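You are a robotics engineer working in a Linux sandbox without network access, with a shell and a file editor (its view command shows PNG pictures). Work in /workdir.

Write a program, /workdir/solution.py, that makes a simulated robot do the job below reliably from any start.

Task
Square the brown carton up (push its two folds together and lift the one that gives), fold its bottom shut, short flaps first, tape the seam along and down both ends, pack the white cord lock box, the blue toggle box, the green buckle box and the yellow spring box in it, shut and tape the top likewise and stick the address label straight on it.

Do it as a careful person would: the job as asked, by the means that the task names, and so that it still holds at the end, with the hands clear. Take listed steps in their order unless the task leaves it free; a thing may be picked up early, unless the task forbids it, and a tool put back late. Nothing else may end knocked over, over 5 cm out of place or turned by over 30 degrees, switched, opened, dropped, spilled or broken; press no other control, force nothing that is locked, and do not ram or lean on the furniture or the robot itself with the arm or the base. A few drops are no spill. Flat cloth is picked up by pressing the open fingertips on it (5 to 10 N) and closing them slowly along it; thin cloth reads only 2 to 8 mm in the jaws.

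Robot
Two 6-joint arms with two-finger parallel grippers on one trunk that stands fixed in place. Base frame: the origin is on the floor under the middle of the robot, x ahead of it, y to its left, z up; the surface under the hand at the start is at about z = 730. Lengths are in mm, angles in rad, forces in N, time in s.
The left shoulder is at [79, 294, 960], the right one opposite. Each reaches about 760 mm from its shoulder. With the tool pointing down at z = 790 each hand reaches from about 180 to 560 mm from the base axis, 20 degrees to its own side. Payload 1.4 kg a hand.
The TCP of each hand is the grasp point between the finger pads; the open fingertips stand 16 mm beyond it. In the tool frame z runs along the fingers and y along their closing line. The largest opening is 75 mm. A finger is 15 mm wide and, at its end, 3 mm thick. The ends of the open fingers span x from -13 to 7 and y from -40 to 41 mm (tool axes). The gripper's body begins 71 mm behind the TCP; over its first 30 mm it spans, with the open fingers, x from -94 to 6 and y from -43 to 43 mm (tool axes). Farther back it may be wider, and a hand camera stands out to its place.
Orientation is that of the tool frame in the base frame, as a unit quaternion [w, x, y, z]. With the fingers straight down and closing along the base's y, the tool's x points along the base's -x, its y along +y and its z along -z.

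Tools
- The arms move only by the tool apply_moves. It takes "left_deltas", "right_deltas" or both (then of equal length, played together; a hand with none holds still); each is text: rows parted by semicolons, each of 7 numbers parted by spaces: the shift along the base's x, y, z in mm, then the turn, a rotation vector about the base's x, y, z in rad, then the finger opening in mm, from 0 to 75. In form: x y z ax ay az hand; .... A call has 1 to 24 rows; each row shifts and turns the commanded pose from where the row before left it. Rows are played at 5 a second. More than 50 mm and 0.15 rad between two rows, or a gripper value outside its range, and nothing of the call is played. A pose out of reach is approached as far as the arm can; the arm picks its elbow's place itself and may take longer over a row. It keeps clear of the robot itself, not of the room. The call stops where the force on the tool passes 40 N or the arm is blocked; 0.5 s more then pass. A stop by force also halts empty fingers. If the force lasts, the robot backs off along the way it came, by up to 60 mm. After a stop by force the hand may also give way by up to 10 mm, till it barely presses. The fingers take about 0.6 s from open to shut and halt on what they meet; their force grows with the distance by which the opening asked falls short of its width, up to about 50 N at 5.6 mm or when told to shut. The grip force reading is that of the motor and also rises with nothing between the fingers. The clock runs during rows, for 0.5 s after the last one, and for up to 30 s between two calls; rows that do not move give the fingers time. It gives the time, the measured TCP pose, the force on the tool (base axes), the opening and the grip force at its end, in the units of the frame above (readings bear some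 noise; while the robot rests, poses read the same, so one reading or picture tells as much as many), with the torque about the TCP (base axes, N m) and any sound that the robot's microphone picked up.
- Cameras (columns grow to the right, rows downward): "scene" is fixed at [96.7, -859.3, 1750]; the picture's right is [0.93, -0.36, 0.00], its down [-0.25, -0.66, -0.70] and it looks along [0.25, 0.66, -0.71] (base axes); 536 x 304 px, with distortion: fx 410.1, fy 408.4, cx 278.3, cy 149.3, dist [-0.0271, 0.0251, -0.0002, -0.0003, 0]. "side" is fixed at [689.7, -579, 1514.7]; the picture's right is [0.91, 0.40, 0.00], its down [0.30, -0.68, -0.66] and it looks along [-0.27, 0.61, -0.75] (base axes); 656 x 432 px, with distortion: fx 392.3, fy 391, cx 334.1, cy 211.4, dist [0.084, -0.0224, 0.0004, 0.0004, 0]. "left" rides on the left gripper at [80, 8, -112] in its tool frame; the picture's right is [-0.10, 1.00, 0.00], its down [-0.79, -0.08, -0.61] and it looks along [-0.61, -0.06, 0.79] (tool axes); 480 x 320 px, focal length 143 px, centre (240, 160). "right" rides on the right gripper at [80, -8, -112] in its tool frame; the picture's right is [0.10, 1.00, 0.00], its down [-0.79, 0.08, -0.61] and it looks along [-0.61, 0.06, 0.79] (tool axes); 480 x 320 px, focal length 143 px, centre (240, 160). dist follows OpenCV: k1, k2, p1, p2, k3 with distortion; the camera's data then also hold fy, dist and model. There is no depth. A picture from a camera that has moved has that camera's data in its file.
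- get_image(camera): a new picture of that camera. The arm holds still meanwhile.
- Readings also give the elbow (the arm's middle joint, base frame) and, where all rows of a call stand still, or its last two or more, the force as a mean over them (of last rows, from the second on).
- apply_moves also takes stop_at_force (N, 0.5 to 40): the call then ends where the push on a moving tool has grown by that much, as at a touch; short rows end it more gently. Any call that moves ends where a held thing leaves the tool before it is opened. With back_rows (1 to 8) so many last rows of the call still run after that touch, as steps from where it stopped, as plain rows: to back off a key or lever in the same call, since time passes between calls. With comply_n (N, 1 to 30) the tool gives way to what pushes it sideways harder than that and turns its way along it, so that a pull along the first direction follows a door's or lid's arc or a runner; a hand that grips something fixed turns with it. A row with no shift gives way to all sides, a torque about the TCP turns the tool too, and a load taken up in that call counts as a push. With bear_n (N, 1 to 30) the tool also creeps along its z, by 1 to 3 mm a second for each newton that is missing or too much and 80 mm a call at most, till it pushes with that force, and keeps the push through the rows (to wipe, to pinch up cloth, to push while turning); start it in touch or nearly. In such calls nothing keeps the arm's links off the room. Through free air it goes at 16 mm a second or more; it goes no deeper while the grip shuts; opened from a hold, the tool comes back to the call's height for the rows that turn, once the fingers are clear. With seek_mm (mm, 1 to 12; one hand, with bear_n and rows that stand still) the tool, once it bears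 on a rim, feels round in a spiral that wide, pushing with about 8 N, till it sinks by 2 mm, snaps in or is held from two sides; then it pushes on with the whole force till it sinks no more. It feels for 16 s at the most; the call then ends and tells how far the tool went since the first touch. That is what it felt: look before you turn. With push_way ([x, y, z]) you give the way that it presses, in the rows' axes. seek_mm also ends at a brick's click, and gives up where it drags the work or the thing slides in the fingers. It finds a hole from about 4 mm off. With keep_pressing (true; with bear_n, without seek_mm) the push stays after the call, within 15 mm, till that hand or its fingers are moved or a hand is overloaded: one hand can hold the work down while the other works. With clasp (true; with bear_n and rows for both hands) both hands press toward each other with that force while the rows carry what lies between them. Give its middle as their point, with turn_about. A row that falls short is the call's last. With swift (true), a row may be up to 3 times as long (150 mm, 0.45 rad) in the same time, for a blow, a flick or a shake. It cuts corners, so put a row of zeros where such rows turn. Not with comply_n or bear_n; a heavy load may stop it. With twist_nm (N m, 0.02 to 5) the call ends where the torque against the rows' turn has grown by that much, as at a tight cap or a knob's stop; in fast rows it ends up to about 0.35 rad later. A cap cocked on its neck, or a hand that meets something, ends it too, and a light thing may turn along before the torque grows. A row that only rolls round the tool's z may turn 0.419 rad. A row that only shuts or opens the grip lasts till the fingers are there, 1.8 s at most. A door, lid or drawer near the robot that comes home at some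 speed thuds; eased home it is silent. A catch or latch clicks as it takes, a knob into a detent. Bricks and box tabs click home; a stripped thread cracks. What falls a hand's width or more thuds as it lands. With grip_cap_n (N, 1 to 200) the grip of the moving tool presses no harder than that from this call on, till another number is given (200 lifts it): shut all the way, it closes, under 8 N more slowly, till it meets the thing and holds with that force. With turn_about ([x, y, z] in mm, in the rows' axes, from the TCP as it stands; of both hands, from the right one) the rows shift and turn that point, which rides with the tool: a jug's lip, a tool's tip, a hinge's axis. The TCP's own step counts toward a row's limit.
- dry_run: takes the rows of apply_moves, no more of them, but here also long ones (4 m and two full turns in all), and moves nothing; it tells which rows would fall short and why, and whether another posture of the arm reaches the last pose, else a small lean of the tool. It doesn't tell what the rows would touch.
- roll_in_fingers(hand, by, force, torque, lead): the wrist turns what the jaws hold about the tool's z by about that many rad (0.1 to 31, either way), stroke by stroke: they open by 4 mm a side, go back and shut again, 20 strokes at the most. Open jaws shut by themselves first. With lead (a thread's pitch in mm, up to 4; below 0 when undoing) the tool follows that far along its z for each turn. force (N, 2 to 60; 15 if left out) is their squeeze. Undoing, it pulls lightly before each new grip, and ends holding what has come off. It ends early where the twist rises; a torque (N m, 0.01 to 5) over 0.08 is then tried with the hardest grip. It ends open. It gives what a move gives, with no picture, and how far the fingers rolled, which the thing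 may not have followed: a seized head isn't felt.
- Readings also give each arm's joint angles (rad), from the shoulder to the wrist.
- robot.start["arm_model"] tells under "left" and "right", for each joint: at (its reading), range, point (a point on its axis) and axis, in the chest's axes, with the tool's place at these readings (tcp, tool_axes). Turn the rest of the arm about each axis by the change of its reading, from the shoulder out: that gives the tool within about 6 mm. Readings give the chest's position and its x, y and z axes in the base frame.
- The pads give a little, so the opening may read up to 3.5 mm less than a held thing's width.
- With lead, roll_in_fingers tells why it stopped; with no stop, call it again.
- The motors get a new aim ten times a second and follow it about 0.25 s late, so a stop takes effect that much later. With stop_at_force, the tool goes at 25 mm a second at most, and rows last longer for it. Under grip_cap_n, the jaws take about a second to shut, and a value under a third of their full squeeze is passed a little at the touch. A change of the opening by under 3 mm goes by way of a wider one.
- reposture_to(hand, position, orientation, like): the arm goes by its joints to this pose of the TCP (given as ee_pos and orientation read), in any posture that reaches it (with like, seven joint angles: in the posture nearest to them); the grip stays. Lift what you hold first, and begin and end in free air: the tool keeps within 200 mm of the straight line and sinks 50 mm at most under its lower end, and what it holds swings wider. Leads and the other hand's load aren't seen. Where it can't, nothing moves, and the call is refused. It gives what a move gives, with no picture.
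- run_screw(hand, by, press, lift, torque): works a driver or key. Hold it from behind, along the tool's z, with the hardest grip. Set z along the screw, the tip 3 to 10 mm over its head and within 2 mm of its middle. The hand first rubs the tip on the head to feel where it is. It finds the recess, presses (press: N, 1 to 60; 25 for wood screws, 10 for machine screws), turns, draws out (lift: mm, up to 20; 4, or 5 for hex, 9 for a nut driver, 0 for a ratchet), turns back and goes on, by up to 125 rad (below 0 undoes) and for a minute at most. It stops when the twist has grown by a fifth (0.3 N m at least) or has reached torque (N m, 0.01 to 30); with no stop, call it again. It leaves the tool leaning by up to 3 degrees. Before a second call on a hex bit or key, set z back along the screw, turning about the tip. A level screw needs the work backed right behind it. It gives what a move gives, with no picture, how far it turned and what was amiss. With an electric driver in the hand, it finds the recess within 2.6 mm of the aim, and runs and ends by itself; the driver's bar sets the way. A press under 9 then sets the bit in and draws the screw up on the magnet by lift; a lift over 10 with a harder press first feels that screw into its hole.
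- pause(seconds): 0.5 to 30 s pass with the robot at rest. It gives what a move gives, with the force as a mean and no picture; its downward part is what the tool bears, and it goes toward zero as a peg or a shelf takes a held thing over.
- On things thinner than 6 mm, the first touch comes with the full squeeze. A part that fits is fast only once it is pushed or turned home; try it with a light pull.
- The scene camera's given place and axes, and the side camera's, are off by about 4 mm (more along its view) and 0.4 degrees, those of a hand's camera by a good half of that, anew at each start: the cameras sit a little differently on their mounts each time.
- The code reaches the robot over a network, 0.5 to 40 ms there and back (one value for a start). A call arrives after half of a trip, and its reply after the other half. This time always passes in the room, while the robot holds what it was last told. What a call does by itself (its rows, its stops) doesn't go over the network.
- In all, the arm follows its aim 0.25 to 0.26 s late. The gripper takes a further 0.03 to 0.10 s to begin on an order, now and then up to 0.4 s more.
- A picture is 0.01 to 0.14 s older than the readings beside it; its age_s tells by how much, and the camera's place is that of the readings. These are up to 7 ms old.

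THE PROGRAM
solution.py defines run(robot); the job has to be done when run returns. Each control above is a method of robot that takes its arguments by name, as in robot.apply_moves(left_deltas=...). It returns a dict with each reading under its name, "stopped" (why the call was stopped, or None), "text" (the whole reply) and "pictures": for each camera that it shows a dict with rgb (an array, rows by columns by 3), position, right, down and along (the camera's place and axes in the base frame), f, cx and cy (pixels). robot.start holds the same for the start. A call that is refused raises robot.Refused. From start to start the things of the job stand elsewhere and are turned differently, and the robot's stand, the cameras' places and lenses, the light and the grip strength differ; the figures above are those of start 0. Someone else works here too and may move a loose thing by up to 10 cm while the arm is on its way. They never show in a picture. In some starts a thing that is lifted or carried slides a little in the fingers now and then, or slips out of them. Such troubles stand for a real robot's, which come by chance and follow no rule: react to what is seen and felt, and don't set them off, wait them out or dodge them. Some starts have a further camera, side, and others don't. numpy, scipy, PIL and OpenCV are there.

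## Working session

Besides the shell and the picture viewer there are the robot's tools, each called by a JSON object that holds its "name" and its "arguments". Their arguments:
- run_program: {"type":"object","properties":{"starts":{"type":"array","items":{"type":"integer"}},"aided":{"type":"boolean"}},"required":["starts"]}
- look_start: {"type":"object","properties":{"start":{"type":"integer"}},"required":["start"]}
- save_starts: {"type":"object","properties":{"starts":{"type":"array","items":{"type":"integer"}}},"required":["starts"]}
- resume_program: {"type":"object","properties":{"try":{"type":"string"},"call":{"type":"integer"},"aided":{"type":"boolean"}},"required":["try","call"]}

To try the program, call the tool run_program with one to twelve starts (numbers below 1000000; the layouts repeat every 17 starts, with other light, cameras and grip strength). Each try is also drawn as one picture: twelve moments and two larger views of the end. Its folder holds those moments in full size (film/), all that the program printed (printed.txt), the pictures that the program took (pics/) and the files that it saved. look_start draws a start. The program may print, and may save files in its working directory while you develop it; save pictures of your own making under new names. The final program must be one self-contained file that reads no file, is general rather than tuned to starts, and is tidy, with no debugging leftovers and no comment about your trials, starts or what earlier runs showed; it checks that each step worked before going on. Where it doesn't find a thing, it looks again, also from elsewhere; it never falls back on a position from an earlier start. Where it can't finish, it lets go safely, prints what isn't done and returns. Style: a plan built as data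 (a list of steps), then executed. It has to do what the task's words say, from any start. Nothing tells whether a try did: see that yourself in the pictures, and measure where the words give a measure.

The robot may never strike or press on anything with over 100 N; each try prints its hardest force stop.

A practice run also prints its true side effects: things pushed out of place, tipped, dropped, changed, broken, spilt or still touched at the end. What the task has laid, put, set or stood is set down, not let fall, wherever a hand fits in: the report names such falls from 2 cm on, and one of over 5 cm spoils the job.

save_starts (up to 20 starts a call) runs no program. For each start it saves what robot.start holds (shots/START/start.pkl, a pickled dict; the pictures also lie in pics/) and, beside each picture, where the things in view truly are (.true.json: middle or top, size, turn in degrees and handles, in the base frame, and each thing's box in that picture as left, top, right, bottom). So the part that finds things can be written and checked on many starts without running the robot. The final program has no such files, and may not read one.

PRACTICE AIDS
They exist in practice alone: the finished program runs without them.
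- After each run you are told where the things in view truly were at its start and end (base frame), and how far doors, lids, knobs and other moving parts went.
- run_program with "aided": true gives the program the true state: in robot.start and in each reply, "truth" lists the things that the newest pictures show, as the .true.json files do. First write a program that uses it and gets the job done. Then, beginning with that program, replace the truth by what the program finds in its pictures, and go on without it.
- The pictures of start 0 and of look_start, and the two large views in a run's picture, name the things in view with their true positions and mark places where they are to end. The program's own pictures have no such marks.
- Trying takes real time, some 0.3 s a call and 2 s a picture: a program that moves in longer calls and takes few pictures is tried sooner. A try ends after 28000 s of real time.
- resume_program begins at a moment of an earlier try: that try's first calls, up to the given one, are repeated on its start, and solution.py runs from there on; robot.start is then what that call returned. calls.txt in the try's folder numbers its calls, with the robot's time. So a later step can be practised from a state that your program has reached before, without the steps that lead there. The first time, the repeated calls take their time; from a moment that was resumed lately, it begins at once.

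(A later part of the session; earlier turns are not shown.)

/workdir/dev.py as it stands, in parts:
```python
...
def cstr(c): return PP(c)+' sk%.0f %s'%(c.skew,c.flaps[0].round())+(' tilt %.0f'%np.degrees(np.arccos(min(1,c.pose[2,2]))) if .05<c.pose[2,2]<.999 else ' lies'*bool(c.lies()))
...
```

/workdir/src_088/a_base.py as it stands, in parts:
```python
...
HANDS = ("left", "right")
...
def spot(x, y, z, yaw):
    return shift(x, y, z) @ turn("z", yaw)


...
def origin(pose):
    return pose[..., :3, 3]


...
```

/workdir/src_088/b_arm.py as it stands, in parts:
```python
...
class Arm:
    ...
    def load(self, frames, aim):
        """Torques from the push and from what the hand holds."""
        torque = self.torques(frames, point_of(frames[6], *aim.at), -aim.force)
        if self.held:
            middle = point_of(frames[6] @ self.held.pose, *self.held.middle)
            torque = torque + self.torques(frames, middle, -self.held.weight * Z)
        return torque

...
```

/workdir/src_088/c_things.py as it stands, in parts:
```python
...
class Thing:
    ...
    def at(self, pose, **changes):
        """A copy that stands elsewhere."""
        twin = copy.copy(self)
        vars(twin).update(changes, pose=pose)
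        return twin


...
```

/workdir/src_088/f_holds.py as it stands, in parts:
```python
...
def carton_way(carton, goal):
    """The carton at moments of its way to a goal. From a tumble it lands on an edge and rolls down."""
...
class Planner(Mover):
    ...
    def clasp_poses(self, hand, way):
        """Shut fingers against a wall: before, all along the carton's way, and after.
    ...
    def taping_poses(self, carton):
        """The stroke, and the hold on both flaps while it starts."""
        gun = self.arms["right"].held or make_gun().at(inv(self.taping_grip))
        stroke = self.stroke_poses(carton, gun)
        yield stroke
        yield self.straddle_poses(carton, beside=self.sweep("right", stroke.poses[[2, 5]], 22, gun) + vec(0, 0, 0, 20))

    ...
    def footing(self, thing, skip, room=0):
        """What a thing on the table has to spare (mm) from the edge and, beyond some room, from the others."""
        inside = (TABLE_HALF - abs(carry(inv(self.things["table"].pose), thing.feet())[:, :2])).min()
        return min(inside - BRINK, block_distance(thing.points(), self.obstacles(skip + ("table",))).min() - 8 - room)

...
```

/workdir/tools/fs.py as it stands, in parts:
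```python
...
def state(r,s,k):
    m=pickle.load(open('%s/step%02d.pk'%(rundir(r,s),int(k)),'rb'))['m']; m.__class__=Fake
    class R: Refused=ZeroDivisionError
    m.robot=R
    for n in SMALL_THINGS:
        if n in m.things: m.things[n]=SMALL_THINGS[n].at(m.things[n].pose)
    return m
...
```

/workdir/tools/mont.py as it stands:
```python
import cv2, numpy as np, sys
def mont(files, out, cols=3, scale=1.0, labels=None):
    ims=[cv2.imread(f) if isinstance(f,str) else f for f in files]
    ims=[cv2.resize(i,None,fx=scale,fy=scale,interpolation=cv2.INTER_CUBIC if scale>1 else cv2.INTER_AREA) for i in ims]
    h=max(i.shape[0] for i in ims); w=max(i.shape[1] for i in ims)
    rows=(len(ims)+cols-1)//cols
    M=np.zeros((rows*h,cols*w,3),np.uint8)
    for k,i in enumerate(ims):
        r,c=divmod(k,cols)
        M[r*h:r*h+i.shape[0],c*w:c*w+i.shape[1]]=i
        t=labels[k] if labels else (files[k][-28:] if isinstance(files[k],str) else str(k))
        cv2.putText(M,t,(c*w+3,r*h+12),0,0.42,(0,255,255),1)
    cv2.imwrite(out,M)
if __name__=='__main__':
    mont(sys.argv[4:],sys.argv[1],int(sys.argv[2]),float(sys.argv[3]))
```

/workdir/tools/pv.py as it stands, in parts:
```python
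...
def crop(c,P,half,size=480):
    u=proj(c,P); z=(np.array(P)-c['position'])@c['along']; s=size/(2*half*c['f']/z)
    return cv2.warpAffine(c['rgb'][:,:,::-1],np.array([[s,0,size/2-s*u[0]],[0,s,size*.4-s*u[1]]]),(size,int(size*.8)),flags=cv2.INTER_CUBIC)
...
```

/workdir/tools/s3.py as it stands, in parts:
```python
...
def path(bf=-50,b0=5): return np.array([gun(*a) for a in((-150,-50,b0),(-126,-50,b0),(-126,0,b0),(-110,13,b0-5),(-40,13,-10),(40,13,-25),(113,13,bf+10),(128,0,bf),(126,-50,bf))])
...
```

```bash
cd /workdir; cat src/g_sight.py | sed -n 1,353p
```

```text
# ---------------------------------------------------------------------------
# Looking
# ---------------------------------------------------------------------------

# How far an arm may differ from its model: its base, its joints' zeros and its camera's mount.
ARM_SPREAD = np.r_[12, 4, 4, 0.01, 0.02, 0.01, 0.006, 0.012, 0.012, 0.05, 0.05, 0.05, 2.3, 2.3, 2.3, [0.004] * 3]
SCENE_SPREAD = np.r_[5, 5, 9, [0.008] * 3]
SMALL_THINGS = {**{name: make_box(name.split()[0]) for name in BOXES}, "gun": make_gun(), "label": make_label()}
HELD_SPREAD = vec(9, 1.5, 9, 0.02, 0.15, 0.04)                  # of a thing between the fingers
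TAPE_CONTRAST = 0.05                                            # log of red / green, against the card
WIDE, CLOSE = (28, 20, 13, 8, 5, 3), (8, 5, 3, 3)               # pixels searched in the rounds of a fit


def camera_pose(picture):
    pose = shift(*picture["position"])
    pose[:3, :3] = Rotation.from_matrix(np.c_[picture["right"], picture["down"], picture["along"]]).as_matrix()
    return pose


def weight_of(sighting):
    return sighting.found - 1.5 * sighting.missed


def trust(sighting):
    """Like its weight, but so that one of which nothing shows comes last."""
    return sighting.found ** 4 / (sighting.found + sighting.missed + 1) ** 3


def better(sighting, others):
    """The best of some sightings, if it is plainly better than the one at hand."""
    return max([other for other in others if weight_of(other) > weight_of(sighting) + 18 and other.found > other.missed
                and other.missed * sighting.found <= 0.7 * sighting.missed * other.found] + [sighting], key=weight_of)


def clear(sighting, share=0.6):
    return sighting.found >= max(8, share * (sighting.found + sighting.missed)) and sighting.doubt < 5


class Watcher(Planner):
    def __init__(self, robot):
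        super().__init__(robot)
        given = {name: camera_pose(picture) for name, picture in robot.start["pictures"].items()}
        self.cameras = {hand: Camera(inv(self.read_pose(hand)) @ given[hand], self.arms[hand]) for hand in HANDS}
        self.cameras["scene"] = Camera(given["scene"])
        self.views = {name: self.view_of(name, robot.start["pictures"][name]) for name in self.cameras}

    def note(self, reply):
        super().note(reply)
        self.views, self.seen = {}, set()   # the pictures taken and the things seen since the last move

    def view_of(self, name, picture):
        balls = [arm.balls(arm.angles(), self.opening(hand)) for hand, arm in self.arms.items()]
        return View(picture, self.cameras[name], np.vstack(balls))

    def view(self, name):
        if not self.views:
            self.wait(0.5)
        if name not in self.views:
            self.views[name] = self.view_of(name, self.robot.get_image(camera=name)["pictures"][name])
        return self.views[name]

    def others(self, skip):
        """The things that may hide some named ones."""
        return ([thing for name, thing in self.things.items() if name not in (*skip, "table", "room")]
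                + [arm.held.at(arm.pose() @ arm.held.pose) for hand, arm in self.arms.items()
                   if arm.held and hand not in skip])

    def screens(self, skip):
        return [b for thing in self.others(skip) for b in thing.blocks()]

    def views_of(self, thing):
        """Pictures from those cameras that point at a thing."""
        def points_at(camera):
            return not camera.arm or unit(origin(inv(camera.arm.pose() @ camera.mount) @ thing.pose))[2] > 0.4

        return [self.view(name) for name, camera in self.cameras.items() if points_at(camera)]

    def track(self, name, thing, views):
        """Fit a thing that is about where it is thought to be. The outline of another one does not count."""
        others = self.others((name, "feeder") if name == "label" else (name,))
        sighting, = fit(views, lambda values: [thing.varied(values)], thing.spread(), others)
        taken = [b for other in others if not other.shaken for b in other.solid().blocks()]
        return sighting if block_distance(origin(sighting.thing.pose), taken) > 0 else sighting._replace(found=0)

    def search(self, name, thing, chart, allowed):
        """The best sighting of a thing in some cells of a chart."""
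        turns = range(-180, 180, 10) if name == "gun" else range(-90, 90, 10)
        return max((self.track(name, place, chart.views) for place in chart.search(thing, turns, allowed)), key=trust)

    def record(self, name, thing):
        self.things[name] = thing.tidied()
        if name == "label":
            self.things["feeder"] = make_feeder(thing.pose)
        if name == "table":
            self.things["room"] = make_room(thing.pose)

    def on_table(self, chart, margin=0):
        """Which cells of a chart lie on the table."""
        if "table" not in self.things:
            return norm(chart.cells - (500, 0), axis=1) < 600
        local = carry(inv(self.things["table"].pose), np.pad(chart.cells, ((0, 0), (0, 1))))
        return (abs(local[:, :2]) < np.subtract(TABLE_HALF, margin)).all(1)

    # -- At the start --------------------------------------------------------

    def calibrate(self, views, reaches):
        """Fit the arms' errors, the cameras' places and the known things to the pictures, all at once."""
        names = [name for name, thing in self.things.items() if thing.looks()]
        things = [self.things[name] for name in names]
        spreads = [ARM_SPREAD, ARM_SPREAD, SCENE_SPREAD] + [thing.spread() for thing in things]

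        def build(values):
            parts = np.split(values, np.cumsum([len(spread) for spread in spreads])[:-1])
            self.errors = np.concatenate(parts[:3])
            for camera, errors in zip(self.cameras.values(), parts):
                camera.mount = camera.given @ twist(errors[-6:])
                if camera.arm:
                    camera.arm.base, camera.arm.offset = ARM_BASE[camera.arm.hand] @ twist(errors), errors[6:12]
            return [thing.varied(part) for thing, part in zip(things, parts[3:])]

        sightings = fit(views, build, np.concatenate(spreads), self.others(names), reaches, self.errors)
        for name, sighting in zip(names, sightings):
            self.record(name, sighting.thing)
        for arm in self.arms.values():
            arm.aim = arm.aim._replace(pose=arm.pose())
        return sightings

    def first_look(self):
        """Find the large things from where the robot starts, so that the arms can move safely."""
        views, self.errors = [self.view(name) for name in self.cameras], []

        def trial(name, place, before):
            self.things, self.errors = {**before[0], name: place}, before[1]
            sightings = self.calibrate(views, WIDE if name == "carton" else WIDE[2:])
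            return sum(map(weight_of, sightings)), self.things, self.errors

        self.things = {}
        for name, thing, turns, margin in (("carton", make_flat_carton(), range(0, 180, 6), 0),
                                           ("table", make_table(), range(-72, 73, 4), 0),
                                           ("stand", make_stand(), range(-90, 91, 6), 130)):
            places = [place for chart in (Chart(views[-1:]), Chart(views))
                      for place in chart.search(thing, turns, self.on_table(chart, margin), 2)]
            before = self.things, self.errors
            _, self.things, self.errors = max((trial(name, place, before) for place in places), key=lambda t: t[0])
            self.calibrate(views, CLOSE)
        return views

    def look_round(self, views):
        """Two more views: of what has been seen least, from postures unlike the earlier ones."""
        margins = {"table": 100, "stand": vec(30, 100, 30), "room": 25}
        self.unknown = padded(ROBOT_BODY, 20) + [b for name, margin in margins.items()
                                                 for b in padded(self.things[name].blocks(), margin)]
        targets = carry(self.things["table"].pose, np.transpose(combinations((-220, -70), range(-390, 391, 130), (0,))))
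        cover = sum(view.locate(targets)[1] / norm(targets - origin(view.pose), axis=1) ** 2 for view in views)
        for hand, arm in self.arms.items():
            options = (self.outlooks(hand, targets[k], (290, 370), tuple(self.things)) for k in np.argsort(cover))
            poses = np.concatenate([arm.aim.pose[None], *itertools.islice(filter(len, options), 4)])
            before = np.array([view.angles for view in views if view.camera.arm is arm])
            steps = norm((arm.solve(poses)[0][:, None] - before) * vec(1.5, 1.5, 1, 1, 1.2, 0.6), axis=-1)
            novelty = np.minimum(steps.min(1), 0.5 + 0.25 * len(before))
            self.visit(hand, poses, 0.2 * steps[:, -1] - novelty)
        self.unknown = []
        return [self.view(hand) for hand in HANDS]

    def take_stock(self, views):
        """Improve the calibration, and search the table for the things that are not yet found."""
        self.calibrate(views, WIDE[1:])
        chart, stand, carton = Chart(views), self.things["stand"], self.things["carton"]
        for name, places in (("stand", [stand.at(stand.pose @ shift(y=y)) for y in range(-150, 151, 50)]),
                             ("carton", [carton, *chart.search(carton, range(0, 180, 6), self.on_table(chart), 2)])):
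            self.record(name, max((self.track(name, place, views) for place in places), key=weight_of).thing)
        for name, thing in SMALL_THINGS.items():
            if name not in self.things:
                sighting = self.search(name, thing, chart, self.on_table(chart))
                if clear(sighting) and sighting.found > 40:
                    self.record(name, sighting.thing)

    def survey(self):
        """Look round till all things are found and it is known how far the arms are off."""
        views = self.first_look()
        for rounds in (3, 4, 3, 3):
            for _ in range(rounds):
                views += self.look_round(views)
            views.append(self.view("scene"))
            self.take_stock(views)
            missing = [name for name in SMALL_THINGS if name not in self.things]
            if len(views) > 15 and not missing:
                self.calibrate(views, CLOSE)
                return
        raise Trouble("not found: " + ", ".join(missing))

    # -- During the job ------------------------------------------------------

    def outlooks(self, hand, target, distances, skip):
        """Free tool poses from which a hand's camera has a point well in view."""
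        direction, lean, roll, below, distance = combinations(range(-120, 121, 30), (12, 28, 44), range(0, 360, 30),
                                                              (12, 25, 38), distances)
        eyes = shift(*target) @ pointing(direction, lean, roll) @ shift(z=-distance)
        poses = eyes @ turn("y", below) @ shift(*-origin(self.cameras[hand].mount))
        poses = poses[free_length(target, -eyes[:, :3, 2], padded(ROBOT_BODY, 30) + self.screens(skip)) > distance]
        other = self.standing_balls(OTHER[hand]) + vec(0, 0, 0, 25)
        return poses[self.merit(hand, poses[:, None], OPEN, beside=other) > 20]

    def visit(self, hand, poses, cost):
        """Go to the cheapest of some poses to which there is a way."""
        for k in np.argsort(cost)[:9:3]:
            with contextlib.suppress(NoWay):
                return self.travel(hand, poses[k], OPEN)

    def glances(self, name, face=Z, at=(0, 0, 0)):
        """Sets of views of a point of a thing: first from where the hands are, then from new places before a face."""
        views = self.views_of(self.things[name])
        yield views
        for hand in 2 * sorted(HANDS, key=lambda hand: apart(self.things[name].pose, ARM_BASE[hand])[0]):
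            arm, target = self.arms[hand], point_of(self.things[name].pose, *at)
            if arm.held or arm.aim.force.any():
                continue
            poses = self.outlooks(hand, target, (270, 340, 430), (name, "feeder"))
            ways = unit(origin(poses @ self.cameras[hand].mount) - target)
            poses, ways = poses[ways @ face > 0.35], ways[ways @ face > 0.35]
            if len(poses):
                likeness = (ways @ np.transpose([unit(origin(view.pose) - target) for view in views])).max(1)
                self.visit(hand, poses, 900 * np.maximum(likeness, 0.85) + norm(origin(poses) - target, axis=1)
                           + norm((arm.solve(poses)[0] - arm.angles()) * LEVERS, axis=1) / 4)
                views = views[:-1] + [self.view(hand), self.view("scene")]
                yield views[-5:]

    def sighting(self, name, thing, views, attitudes=(), radius=180):
        """The best fit for a thing: as it is thought to be, else in another state, else at another place."""
        best = self.track(name, thing, views)
        for _ in range(2):
            if best.missed > 10:
                best = better(best, [self.track(name, other, views) for other in best.thing.variants()])
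        if best.missed > 0.3 * best.found or radius > 200 or thing.shaken and attitudes:
            chart = Chart(views, self.screens((name, "feeder")), origin(thing.pose)[:2], radius + 170)
            near = (chart.distances < radius) & self.on_table(chart)
            found = (self.search(name, guess, chart, near) for guess in (thing, *attitudes))
            if thing.shaken and attitudes:
                return max(best, *found, key=lambda other: trust(other) * (1 + other.thing.pose[2, 2] / 10))
            for other in found:
                best = better(best, [other] * (name != "gun" or other.found > 1.2 * best.found))
                if clear(best, 0.75):
                    break
        return best

    def right_way_round(self, name, sighting, views):
        """A carton that is open at one end has the same outline either way round, but its tape tells."""
        def votes(pose):
            evidence = [self.tape_contrast(pose @ turn("z", angle), views) for angle in (0, 180)]
            return np.nansum(np.sign(np.subtract(evidence, 2 * TAPE_CONTRAST)))

        carton = sighting.thing
        if name == "carton" and carton.taped.any() and (carton.flaps.max(1) < FOLDED).any():
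            shut_end = turn("x", 180 * carton.taped.any(1).argmax())
            reverse = carton.pose @ shut_end @ shift(z=TOP - LONG_HINGE - FLAP) @ turn("x", 180)
            if votes(reverse) > max(votes(carton.pose @ shut_end), 0) + 2:
                return self.track(name, carton.at(reverse @ shut_end).tidied(), views)
        return sighting

    def see(self, name):
        """Where and how a thing is now. One that is shaken, or not found as it was, is looked at from several sides."""
        thing, sure = self.things[name], 0
        if name in self.seen:
            return thing
        for count, views in enumerate(self.glances(name)):
            sighting = self.sighting(name, thing, views, thing.attitudes(), 180 + 300 * (count // 2) * (not sure))
            if thing.shaken:
                sighting = better(self.track(name, sighting.thing.settled(), views), [sighting])
            sighting = self.right_way_round(name, sighting, views)
            self.peek("see", name, sighting, views)
            if clear(sighting, 0.7 if count < 2 else 0.55):
                self.record(name, sighting.thing)
                thing, sure = self.things[name].at(self.things[name].pose, shaken=thing.shaken), sure + 1
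                if sure > thing.shaken:
                    break
            elif count and sighting.missed > sighting.found:
                thing = thing.at(thing.pose, shaken=True)
        if not sure:
            raise Trouble(f"the {name} is not to be seen")
        self.seen.add(name)
        return self.things[name]

    def has_moved(self, name):
        """Whether the pictures at hand show that a thing has left its place. It then counts as shaken."""
        thing = self.things[name]
        sighting = self.sighting(name, thing, list(self.views.values()))
        if clear(sighting) and apart(thing.pose, sighting.thing.pose)[0] > 22:
            thing = sighting.thing
        elif thing.shaken or sighting.missed < 2 * sighting.found + 20:
            return False
        self.peek("moved", name, sighting, list(self.views.values()))
        self.things[name] = thing.at(thing.pose, shaken=True)
        return True

    def is_still_there(self, name, thing):
        sighting = self.track(name, thing, self.views_of(thing))
        self.peek("there", name, sighting, self.views_of(thing))
        return clear(sighting) and sighting.found > 16 and apart(sighting.thing.pose, thing.pose)[0] < 20

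    def confirm(self, name):
        """Look at a thing from where the hands are: it may have been moved while they came."""
        thing = self.things[name]
        views = self.views_of(thing)
        sighting = self.right_way_round(name, self.sighting(name, thing, views), views)
        self.peek("confirm", name, sighting, views)
        if sighting.missed > sighting.found + 5:
            raise Trouble(f"the {name} is no longer where it was")
        if clear(sighting):
            self.record(name, sighting.thing)
        return self.things[name]

    def see_held(self, hand):
        """Find how a thing sits between the fingers."""
        arm = self.arms[hand]
        for _ in range(3):
            self.wait(0.5)
            tool, held = arm.pose(), arm.held
            views = self.views_of(held.at(tool))
            best = max((fit(views, lambda values: [held.at(tool @ twist(values) @ held.pose)], HELD_SPREAD,
                            self.others((hand,)), start=vec(0, 0, 0, 0, swivel), slack=0.3)[0]
                        for swivel in (0, -0.2, 0.2)), key=weight_of)
            self.peek("held", hand, best, views)
            if best.found > 2 * best.missed:
                break
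        if best.missed > best.found + 5:
            raise Trouble(f"the {held.name} has slid in the fingers")
        arm.held = held.at(inv(tool) @ best.thing.pose)

    def tape_contrast(self, pose, views):
        """How much redder than the card it looks up the -x wall of a carton and along the seam; nan where hidden."""
        track = np.array([(-END, 0, TOP - depth) for depth in (34, 15)] + [(x, 0, TOP) for x in range(-101, 30, 18)])
        normals = np.where(track[:, 2:] < TOP, -pose[:3, 0], pose[:3, 2])
        points = carry(pose, track + vec(-12, 12, -45, 45)[:, None, None] * Y)
        evidence = np.full(len(track), np.nan)
        for view in views:
            pixels, seen = view.locate(points.reshape(-1, 3), self.screens(("carton",)))
            seen = seen.reshape(4, -1).all(0) & ((unit(origin(view.pose) - points[0]) * normals).sum(1) > 0.3)
            rgb = np.log(sample(view.rgb, pixels.reshape(4, -1, 2), cv2.INTER_LINEAR) + 4.0)
            contrast = vec(0.5, 0.5, -0.5, -0.5) @ (rgb[..., 0] - rgb[..., 1])
            evidence[seen] = np.fmax(evidence, contrast)[seen]
        return evidence

    def tape_shows(self):
        """Whether tape runs up the right end of the carton and on past the middle of the seam."""
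        pose, evidence = self.see("carton").pose, np.nan
        for views in self.glances("carton", -pose[:3, 0], (-END, 0, TOP)):
            evidence = np.fmax(evidence, self.tape_contrast(pose, views))
            self.peek("tape", "carton", evidence, views)
            if (evidence > TAPE_CONTRAST).all():
                break
        return (evidence > TAPE_CONTRAST).mean() > 0.5 and not (evidence < TAPE_CONTRAST).any()
```

```bash
cd /workdir; for s in 105 106; do echo == $s; awk '{printf "%s:%s%s ", $1, $2, ($4=="get_image"?"P":"")}' runs/088_start$s/calls.txt | tr ' ' '\n' | tail -190 | head -130 | tr '\n' ' '; echo; done; ls runs/088_start114/pics | sort -n | tail -4; cat runs/088_start114/pics/$(ls runs/088_start114/pics | sort -n | grep left.json | tail -1)
```

```text
== 105
847:1484.4 848:1486.5 849:1487.5 850:1488.4 851:1489.3 852:1491.7 853:1494.9 854:1500.0 855:1503.3 856:1504.3 857:1504.4P 858:1504.4P 859:1504.5P 860:1508.6 861:1509.6 862:1509.6P 863:1509.7P 864:1509.7P 865:1513.0 866:1516.7 867:1517.7 868:1517.8P 869:1517.8P 870:1517.9P 871:1527.2 872:1528.1 873:1531.8 874:1536.7 875:1538.3 876:1539.6 877:1543.0 878:1544.5 879:1546.3 880:1551.3 881:1552.3 882:1557.1 883:1560.0 884:1561.1 885:1561.1P 886:1561.2P 887:1561.2P 888:1565.2 889:1566.2 890:1566.2P 891:1566.3P 892:1571.1 893:1572.1 894:1572.2P 895:1572.2P 896:1576.2 897:1577.2 898:1577.3P 899:1577.3P 900:1580.1 901:1581.1 902:1581.1P 903:1581.2P 904:1583.1 905:1584.5 906:1586.2 907:1591.1 908:1592.0 909:1596.2 910:1597.2 911:1597.3P 912:1597.3P 913:1597.4P 914:1601.4 915:1602.4 916:1602.4P 917:1602.5P 918:1607.1 919:1608.2 920:1608.2P 921:1608.3P 922:1612.2 923:1613.2 924:1613.3P 925:1613.3P 926:1613.7P 927:1615.3 928:1616.7 929:1618.5 930:1623.0 931:1627.8 932:1628.8 933:1628.8P 934:1628.9P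 935:1628.9P 936:1633.5 937:1634.5 938:1634.5P 939:1634.6P 940:1635.8 941:1636.8 942:1636.8P 943:1636.9P 944:1638.8 945:1640.1 946:1641.9 947:1644.5 948:1648.3 949:1649.3 950:1649.3P 951:1649.4P 952:1649.4P 953:1653.6 954:1654.6 955:1654.6P 956:1654.7P 957:1655.9 958:1656.9 959:1656.9P 960:1657.0P 961:1658.9 962:1660.2 963:1662.0 964:1663.8 965:1668.2 966:1669.2 967:1669.2P 968:1669.3P 969:1669.4P 970:1674.2 971:1675.2 972:1675.2P 973:1675.3P 974:1676.5 975:1677.5 976:1677.6P 
== 106
922:1570.3P 923:1570.4P 924:1575.8 925:1576.8 926:1576.9P 927:1576.9P 928:1577.0P 929:1579.2 930:1581.3 931:1582.3 932:1583.8 933:1585.2 934:1586.9 935:1591.8 936:1593.3 937:1594.0 938:1598.9 939:1600.0 940:1600.7 941:1601.8 942:1601.8P 943:1601.8P 944:1601.9P 945:1607.6 946:1608.6 947:1608.6P 948:1608.7P 949:1610.7 950:1611.7 951:1611.7P 952:1611.8P 953:1613.7 954:1615.2 955:1617.1 956:1619.9 957:1624.1 958:1625.1 959:1625.1P 960:1625.2P 961:1625.2P 962:1629.9 963:1630.9 964:1631.0P 965:1631.0P 966:1633.0 967:1634.0 968:1634.1P 969:1634.1P 970:1636.0 971:1637.3 972:1639.3 973:1642.1 974:1646.5 975:1647.5 976:1647.5P 977:1647.6P 978:1647.6P 979:1653.9 980:1655.0 981:1660.4 982:1661.3 983:1662.4 984:1662.4P 985:1662.5P 986:1662.5P 987:1664.2 988:1665.5 989:1667.3 990:1671.2 991:1674.8 992:1675.9 993:1675.9P 994:1676.0P 995:1676.0P 996:1681.4 997:1685.8 998:1686.8 999:1686.8P 1000:1686.9P 1001:1686.9P 1002:1689.9 1003:1693.0 1004:1695.5 1005:1696.6 1006:1696.6P 1007:1696.7P 1008:1696.7P 1009:1702.3 1010:1703.2 1011:1704.2 1012:1704.2P 1013:1704.3P 1014:1706.0 1015:1707.1 1016:1707.1P 1017:1707.1P 1018:1708.9 1019:1710.3 1020:1712.0 1021:1715.8 1022:1719.8 1023:1720.8 1024:1720.9P 1025:1720.9P 1026:1721.0P 1027:1724.9 1028:1726.0 1029:1726.0P 1030:1726.0P 1031:1728.0 1032:1729.0 1033:1729.0P 1034:1729.1P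 1035:1731.0 1036:1732.3 1037:1734.0 1038:1735.4 1039:1739.4 1040:1740.4 1041:1740.4P 1042:1740.5P 1043:1740.5P 1044:1759.6 1045:1764.6 1046:1765.6 1047:1765.6P 1048:1765.7P 1049:1765.8P 1050:1767.4 1051:1768.7 
785_right.json
785_right.png
786_scene.json
786_scene.png
{"position": [249.6, 303.6, 804.3], "right": [-0.6687, 0.7418, 0.051], "down": [0.0272, -0.0441, 0.9986], "along": [0.7431, 0.6691, 0.0093], "f": 142.8, "cx": 240.0, "cy": 160.0, "age_s": 0.021}
```

View /workdir/runs/088_start114/film.png

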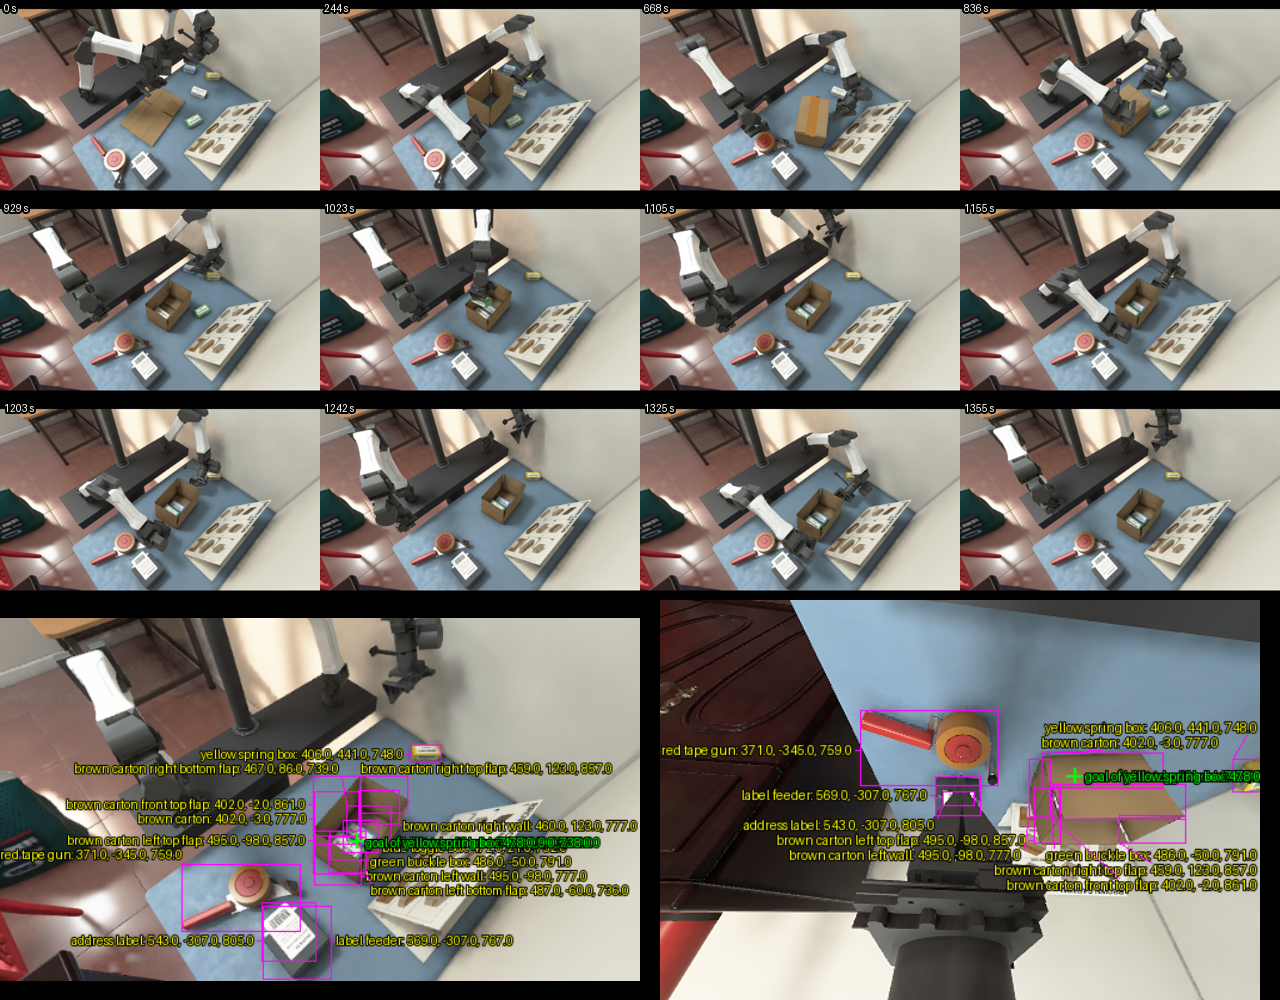

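```bash
cd /workdir; cat > /tmp/mm.py <<'E'
import sys,json,glob,os; sys.path[:0]=['/workdir/tools']
import numpy as np
from mont import mont
from PIL import Image
def picfile(d,n):
    calls=[int(l.split()[0]) for l in open(d+'/calls.txt') if 'get_image' in l]; F=sorted((f for f in glob.glob(d+'/pics/*.png') if not os.path.basename(f).startswith('000')),key=lambda f:int(os.path.basename(f).split('_')[0]))
    return F[calls.index(n)-len(calls)]
ims=[];names=[]
for a in sys.argv[2:]:
    p=a.split(':'); d='/workdir/runs/088_start'+p[0]
    f=picfile(d,int(p[1])) if p[1].isdigit() else d+'/pics/'+p[1]+'.png'
    im=Image.open(f).convert('RGB')
    if p[2:]: im=im.crop(list(map(int,p[2:])))
    if 'scene' not in f: im=im.rotate(180) if json.load(open(f[:-3]+'json'))['down'][2]>0 else im
    ims.append(np.array(im.resize((540,360),Image.LANCZOS))[...,::-1].copy()); names.append(a+' '+os.path.basename(f))
    if os.path.exists(f[:-3]+'json') and 'scene' not in f: j=json.load(open(f[:-3]+'json')); print(a,os.path.basename(f),j['position'],j['along'])
mont(ims,sys.argv[1],3,1.0,names)
E
python /tmp/mm.py v/m1.png 114:784_left 105:845 105:846 105:858 105:859 105:863 105:864 105:869 105:870 105:885 105:886 105:887; python /tmp/mm.py v/m2.png 106:926 106:927 106:928 106:942 106:943 106:944; sed -n '838,848p' runs/088_start105/calls.txt
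```

```text
114:784_left 784_left.png [249.6, 303.6, 804.3] [0.7431, 0.6691, 0.0093]
105:845 876_right.png [441.2, -279.5, 855.3] [0.8109, -0.5374, -0.2318]
105:858 889_right.png [350.2, -208.9, 962.8] [0.5258, 0.7867, -0.3237]
105:863 894_right.png [365.6, -229.1, 878.5] [0.5256, 0.7951, -0.3027]
105:869 900_right.png [453.6, -239.9, 860.7] [0.286, 0.946, -0.1528]
105:885 916_left.png [175.3, 328.8, 1059.0] [0.8275, -0.0613, -0.5581]
105:886 917_right.png [172.6, -327.0, 1059.1] [0.8386, 0.052, -0.5424]
106:926 954_left.png [402.6, 307.3, 863.8] [0.4978, -0.7522, -0.4317]
106:927 955_right.png [447.9, -278.2, 860.5] [0.7332, -0.6013, -0.3177]
106:942 970_left.png [99.9, 331.8, 1024.3] [0.9707, -0.1088, -0.2143]
106:943 971_right.png [142.7, -321.6, 1014.5] [0.9674, 0.0276, -0.252]
838 1474.9 s apply_moves
839 1476.0 s pause
840 1476.0 s get_image
841 1476.0 s get_image
842 1481.0 s apply_moves
843 1482.0 s pause
844 1482.1 s get_image
845 1482.1 s get_image
846 1482.2 s get_image
847 1484.4 s apply_moves
848 1486.5 s apply_moves
```

View /workdir/v/m1.png

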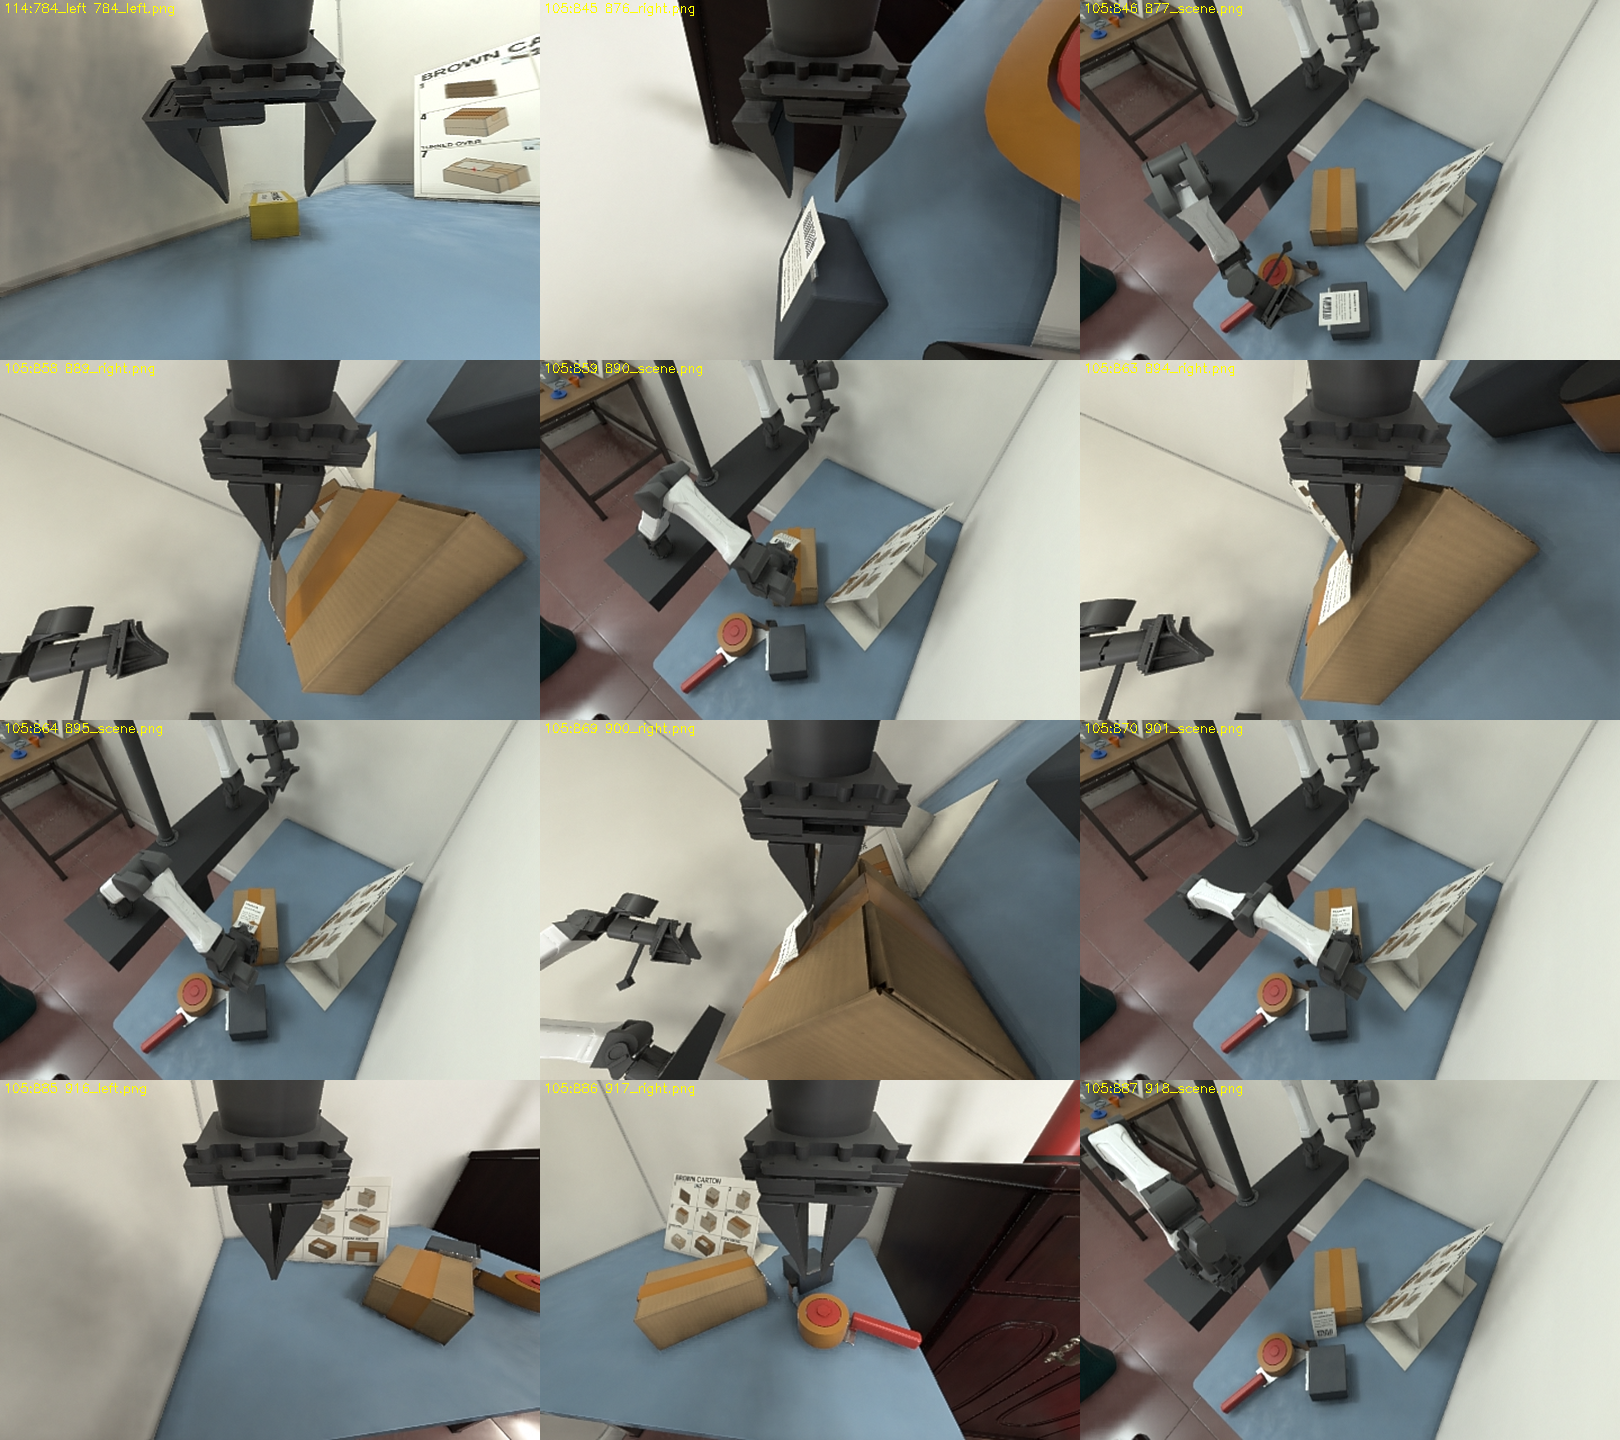

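View /workdir/v/m2.png

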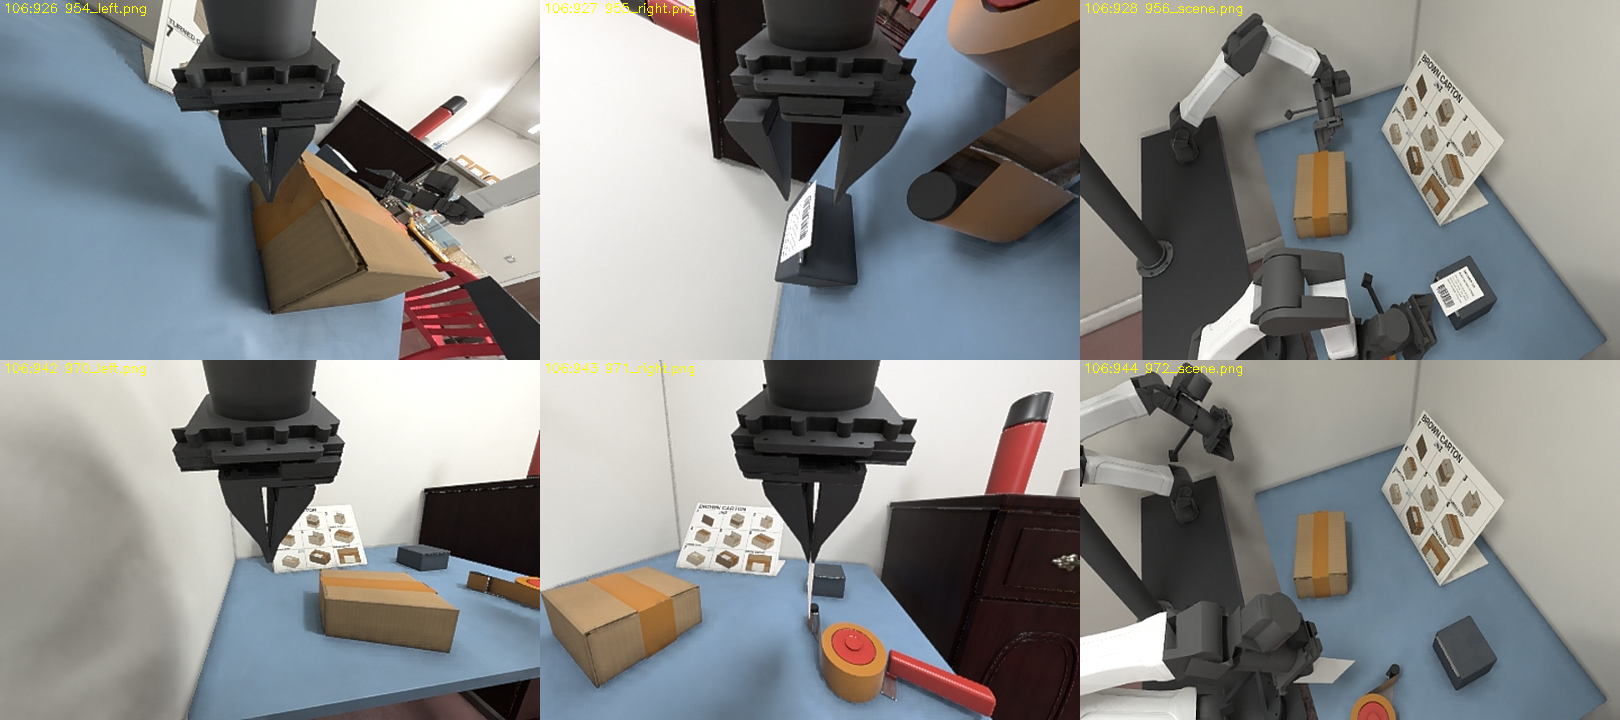

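```bash
cd /workdir; python /tmp/mm.py v/m1.png 105:846:200:190:350:290 105:859:230:120:380:220 105:864:220:130:370:230 105:870:220:130:370:230 105:887:220:130:370:230 105:863:180:90:330:190 105:869:180:90:330:190 105:858:180:70:330:170 105:845:160:70:340:190 >/dev/null; sed -n 60,133p src/d_motion.py; grep -n "def grip" -A12 src/d_motion.py
cat > /tmp/r116.py <<'E'
import sys; sys.path[:0]=['/workdir','/workdir/tools']
from fs import *
m=state(87,82,23); c=m.things['carton']; print(cstr(c),PP(m.things['gun']),c.taped)
for xy in ((537,-49),(545,-49),(552,-47)):
    m.things['carton']=k=c.at(spot(*xy,origin(c.pose)[2],137)); m.things['gun']=m.things['gun'].at(spot(456,-389,origin(m.things['gun'].pose)[2],76))
    print(xy,[round(float(x.merit),1) for x in m.taping_poses(k)], round(m.footing(k,('carton',))), [round(float(m.clasp_poses(h,carton_way(k,k.at(spot(490,-60,origin(c.pose)[2],130)))).merit),1) for h in HANDS])
E
timeout 60 python /tmp/r116.py; grep -n "^== 22" -A32 runs/087_start82/log.txt | cut -c1-130
```

```text
    def wait(self, seconds):
        self.note(self.robot.pause(seconds=seconds))

    def rows_to(self, orders):
        """The rows that take the hands to their orders, each with one text for each hand."""
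        changes = []
        for hand, order in orders.items():
            before, self.arms[hand].command = self.arms[hand].command, order.pose
            changes.append(np.r_[origin(order.pose - before), rotation_vector(order.pose @ inv(before)), order.gap])
        parts = int(max(max(norm(c[:3]) / 49, norm(c[3:6]) / 0.148) for c in changes)) + 1
        return [[" ".join(f"{v:.6f}" for v in (*c[:6] / parts, c[6])) for c in changes]] * parts

    def send(self, orders, **options):
        """Play lists of orders, one list for each hand that moves."""
        steps, rows = [dict(zip(orders, step)) for step in zip(*orders.values())], []
        for step in steps:
            rows += self.rows_to(step)
            if len(rows) > 20 or step is steps[-1]:
                if not all(np.allclose(order.pose, order.rest) for order in step.values()):
                    rows += self.rows_to({hand: order._replace(pose=order.rest) for hand, order in step.items()})
                self.play(dict(zip(orders, zip(*rows))), options)
                rows = []

    def play(self, rows, options):
        """One call. A hand that pushes on nothing may end a little short."""
        self.note(self.robot.apply_moves(**{hand + "_deltas": "; ".join(rows[hand]) for hand in rows}, **options))
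        trouble = self.reply["stopped"] and Trouble(f"the arm stopped ({self.reply['stopped']})")
        for hand in rows:
            arm = self.arms[hand]
            if f"({hand} hand): the held thing left" in self.reply["text"]:
                self.slipped = hand
            if "out of reach" in self.reply["text"]:
                if arm.aim.force.any() or apart(arm.command, self.read_pose(hand))[0] > 25:
                    trouble = trouble or NoWay(f"the {hand} arm falls short")
                arm.command, arm.sure = self.read_pose(hand), False
        if trouble:
            for hand in rows:
                self.restart(hand)
            raise trouble

    def move(self, paths, speed=STEADY, dwell=0, **options):
        """Move the hands in step along straight lines through their lists of aims."""
        orders = {hand: [] for hand in paths}
        for k in range(max(map(len, paths.values()))):
            goals = {hand: self.bearable(hand, aims[min(k, len(aims) - 1)]) for hand, aims in paths.items()}
            rows = max(self.rows_needed(hand, goal, speed) for hand, goal in goals.items())
            for hand, goal in goals.items():
                arm = self.arms[hand]
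                start, before = arm.aim, arm.settings(arm.aim)[0]
                for share in np.arange(1, rows + 1) / rows:
                    aim = Aim(blend(start.pose, goal.pose, share), goal.gap,
                              (1 - share) * start.force + share * goal.force, goal.at if goal.force.any() else start.at)
                    reading = arm.settings(aim)[0]
                    arm.lead, before = np.clip(arm.lead + 2 * (reading - before), -DRAG, DRAG), reading
                    orders[hand].append(arm.order(aim))
                arm.aim = goal
        self.send({hand: rows + rows[-1:] * dwell for hand, rows in orders.items()}, **options)

    def bearable(self, hand, aim):
        """The aim, with no harder a push than the empty hand can give."""
        arm = self.arms[hand]
        return aim if arm.held else aim._replace(force=aim.force * min(arm.strength(aim), 1))

    def rows_needed(self, hand, goal, speed):
        start = self.arms[hand].aim
        distance, angle = apart(start.pose, goal.pose)
        return int(max(distance / speed, angle / (2 + speed / 7), norm(goal.force - start.force) / 2.5)) + 1

    def lag(self, hand):
        """From the working point of a hand to where it is meant to be."""
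        arm = self.arms[hand]
        return point_of(arm.aim.pose, *arm.aim.at) - point_of(arm.pose(), *arm.aim.at)

157:    def grip(self, hand, gap, **options):
158-        self.move({hand: [self.arms[hand].aim._replace(gap=gap)]}, dwell=4 if gap else 8, **options)
159-
160-    def nudge(self, offsets, speed=STEADY):
161-        """Shift the hands, leaving off any push."""
162-        self.move({hand: [Aim(moved(self.arms[hand].aim.pose, offset), self.arms[hand].aim.gap)]
163-                   for hand, offset in offsets.items()}, speed)
164-
165-    # -- Keeping clear -------------------------------------------------------
166-
167-    def obstacles(self, skip=()):
168-        return ROBOT_BODY + self.unknown + [b for name, thing in self.things.items()
169-                                            if name not in skip + self.ignored for b in thing.blocks()]
546,-47/130 sk1 [90. 90. 90. 90.] 469,-428/70 [[ True False False False]
 [ True False  True False]]
(537, -49) [7.5, 7.0] 38 [30.0, -112.0]
(545, -49) [5.2, 1.7] 46 [30.0, -111.9]
(552, -47) [0.8, 1.4] 44 [30.0, -111.4]
271:== 22 turn the carton round #888 1644s real 2810 cpu 279
272-#889 1644s see carton 207/4 d0.9 lrs 488,-57/114 sk2 [90. 90. 90. 90.] err [11.  2. -0.] 0.1 sk2 fl[nan 90. 90. 90.]
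273-#889 clasp 520,-0/52 [27, 29]
274-#897 1663s confirm carton 157/6 d0.9 lrs 489,-56/114 sk2 [90. 90. 90. 90.] err [11.  2. -0.] 0.2 sk2 fl[99. 90. 90. 90.]
275-#904 1674s see carton 155/11 d1.0 lrs 528,-6/58 sk1 [90. 90. 90. 90.] err [11.  3. -0.] -0.3 sk2 fl[99. 90. 90. 90.]
276-#904 clasp 530,-45/-60 [13, 16]
277-#912 1690s confirm carton 126/11 d1.1 lrs 528,-6/59 sk3 [90. 90. 90. 90.] err [11.  2. -0.] -0.0 sk2 fl[nan 90. 90. 90.]
278-#919 1702s see carton 140/5 d0.8 lrs 546,-47/130 sk1 [90. 90. 90. 90.] err [13.  4. -0.] -0.4 sk2 fl[90. 90. 99. 90.]
279-== 23 tape the top from the other end #919 1702s real 2897 cpu 283
280-#919 TROUBLE tape the top from the other end: no place to work on the carton
281-#930 1750s see carton 195/10 d0.9 lrs 546,-48/130 sk1 [90. 90. 90. 90.] err [12.  2. -0.] 0.0 sk2 fl[90. 90. 99. 90.]
282-#930 TROUBLE tape the top from the other end: no place to work on the carton
283-#939 1789s see carton 195/7 d1.0 lrs 544,-49/131 sk2 [90. 90. 90. 90.] err [11.  2. -0.] 0.3 sk2 fl[nan 90. 99. nan]
284-#939 1789s see gun 160/54 d1.3 lrs 472,-430/68 err [10.  0.  0.] -1.2
285-#945 1798s confirm gun 134/44 d0.8 lrs 473,-430/69 err [11. -0.  0.] -0.3
286-#959 1826s confirm carton 106/0 d1.1 ls 545,-47/130 sk1 [90. 90. 90. 90.] err [11.  3. -0.] -0.4 sk2 fl[90. 90. 99. 90.]
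287-#966 1835s held right 43/4 d1.5 lrs 674,-213/115 err [11. -1.  0.] -8.1 tilt 90
288-  !! 972 heard: rip
289-#972 1844s steer L[-13.   9.   1.][-4.  1. 24.] R[ 2. -3. -8.][ 3. -5. -5.]
290-  !! 973 heard: rip, snap, rip
291-#973 1845s steer L[-13.   9.   1.][-3.  2. 25.] R[ 2. -2. -8.][ 4. -4. -5.]
292-  !! 974 heard: rip
293-#974 1847s steer L[-13.   9.   1.][-3.  2. 25.] R[-0. -3. -8.][ 3. -3. -5.]
294-#981 1853s held right 39/5 d1.8 lrs 645,-168/97 err [10. -0.  0.] -55.3 tilt 89
295-  !! 986 heard: rip
296-#986 1860s steer L[-12.   9.   1.][-3.  2. 24.] R[2. 2. 0.][-0. -1. -1.]
297-#987 1861s steer L[-12.   9.   1.][-4.  1. 24.] R[5. 3. 1.][1. 0. 3.]
298-  !! 988 heard: rip
299-#988 1863s steer L[-12.   9.   1.][-4.  2. 24.] R[11. -5.  1.][2. 0. 2.]
300-  !! 989 heard: rip, rip
301-#989 1865s steer L[-12.   9.   1.][-4.  2. 24.] R[12. -7.  1.][2. 0. 2.]
302-#989 1865s tacked L[-12.   9.   1.][-4.  2. 24.] R[12. -7.  1.][2. 0. 2.]
303-  !! 993 heard: rip
```

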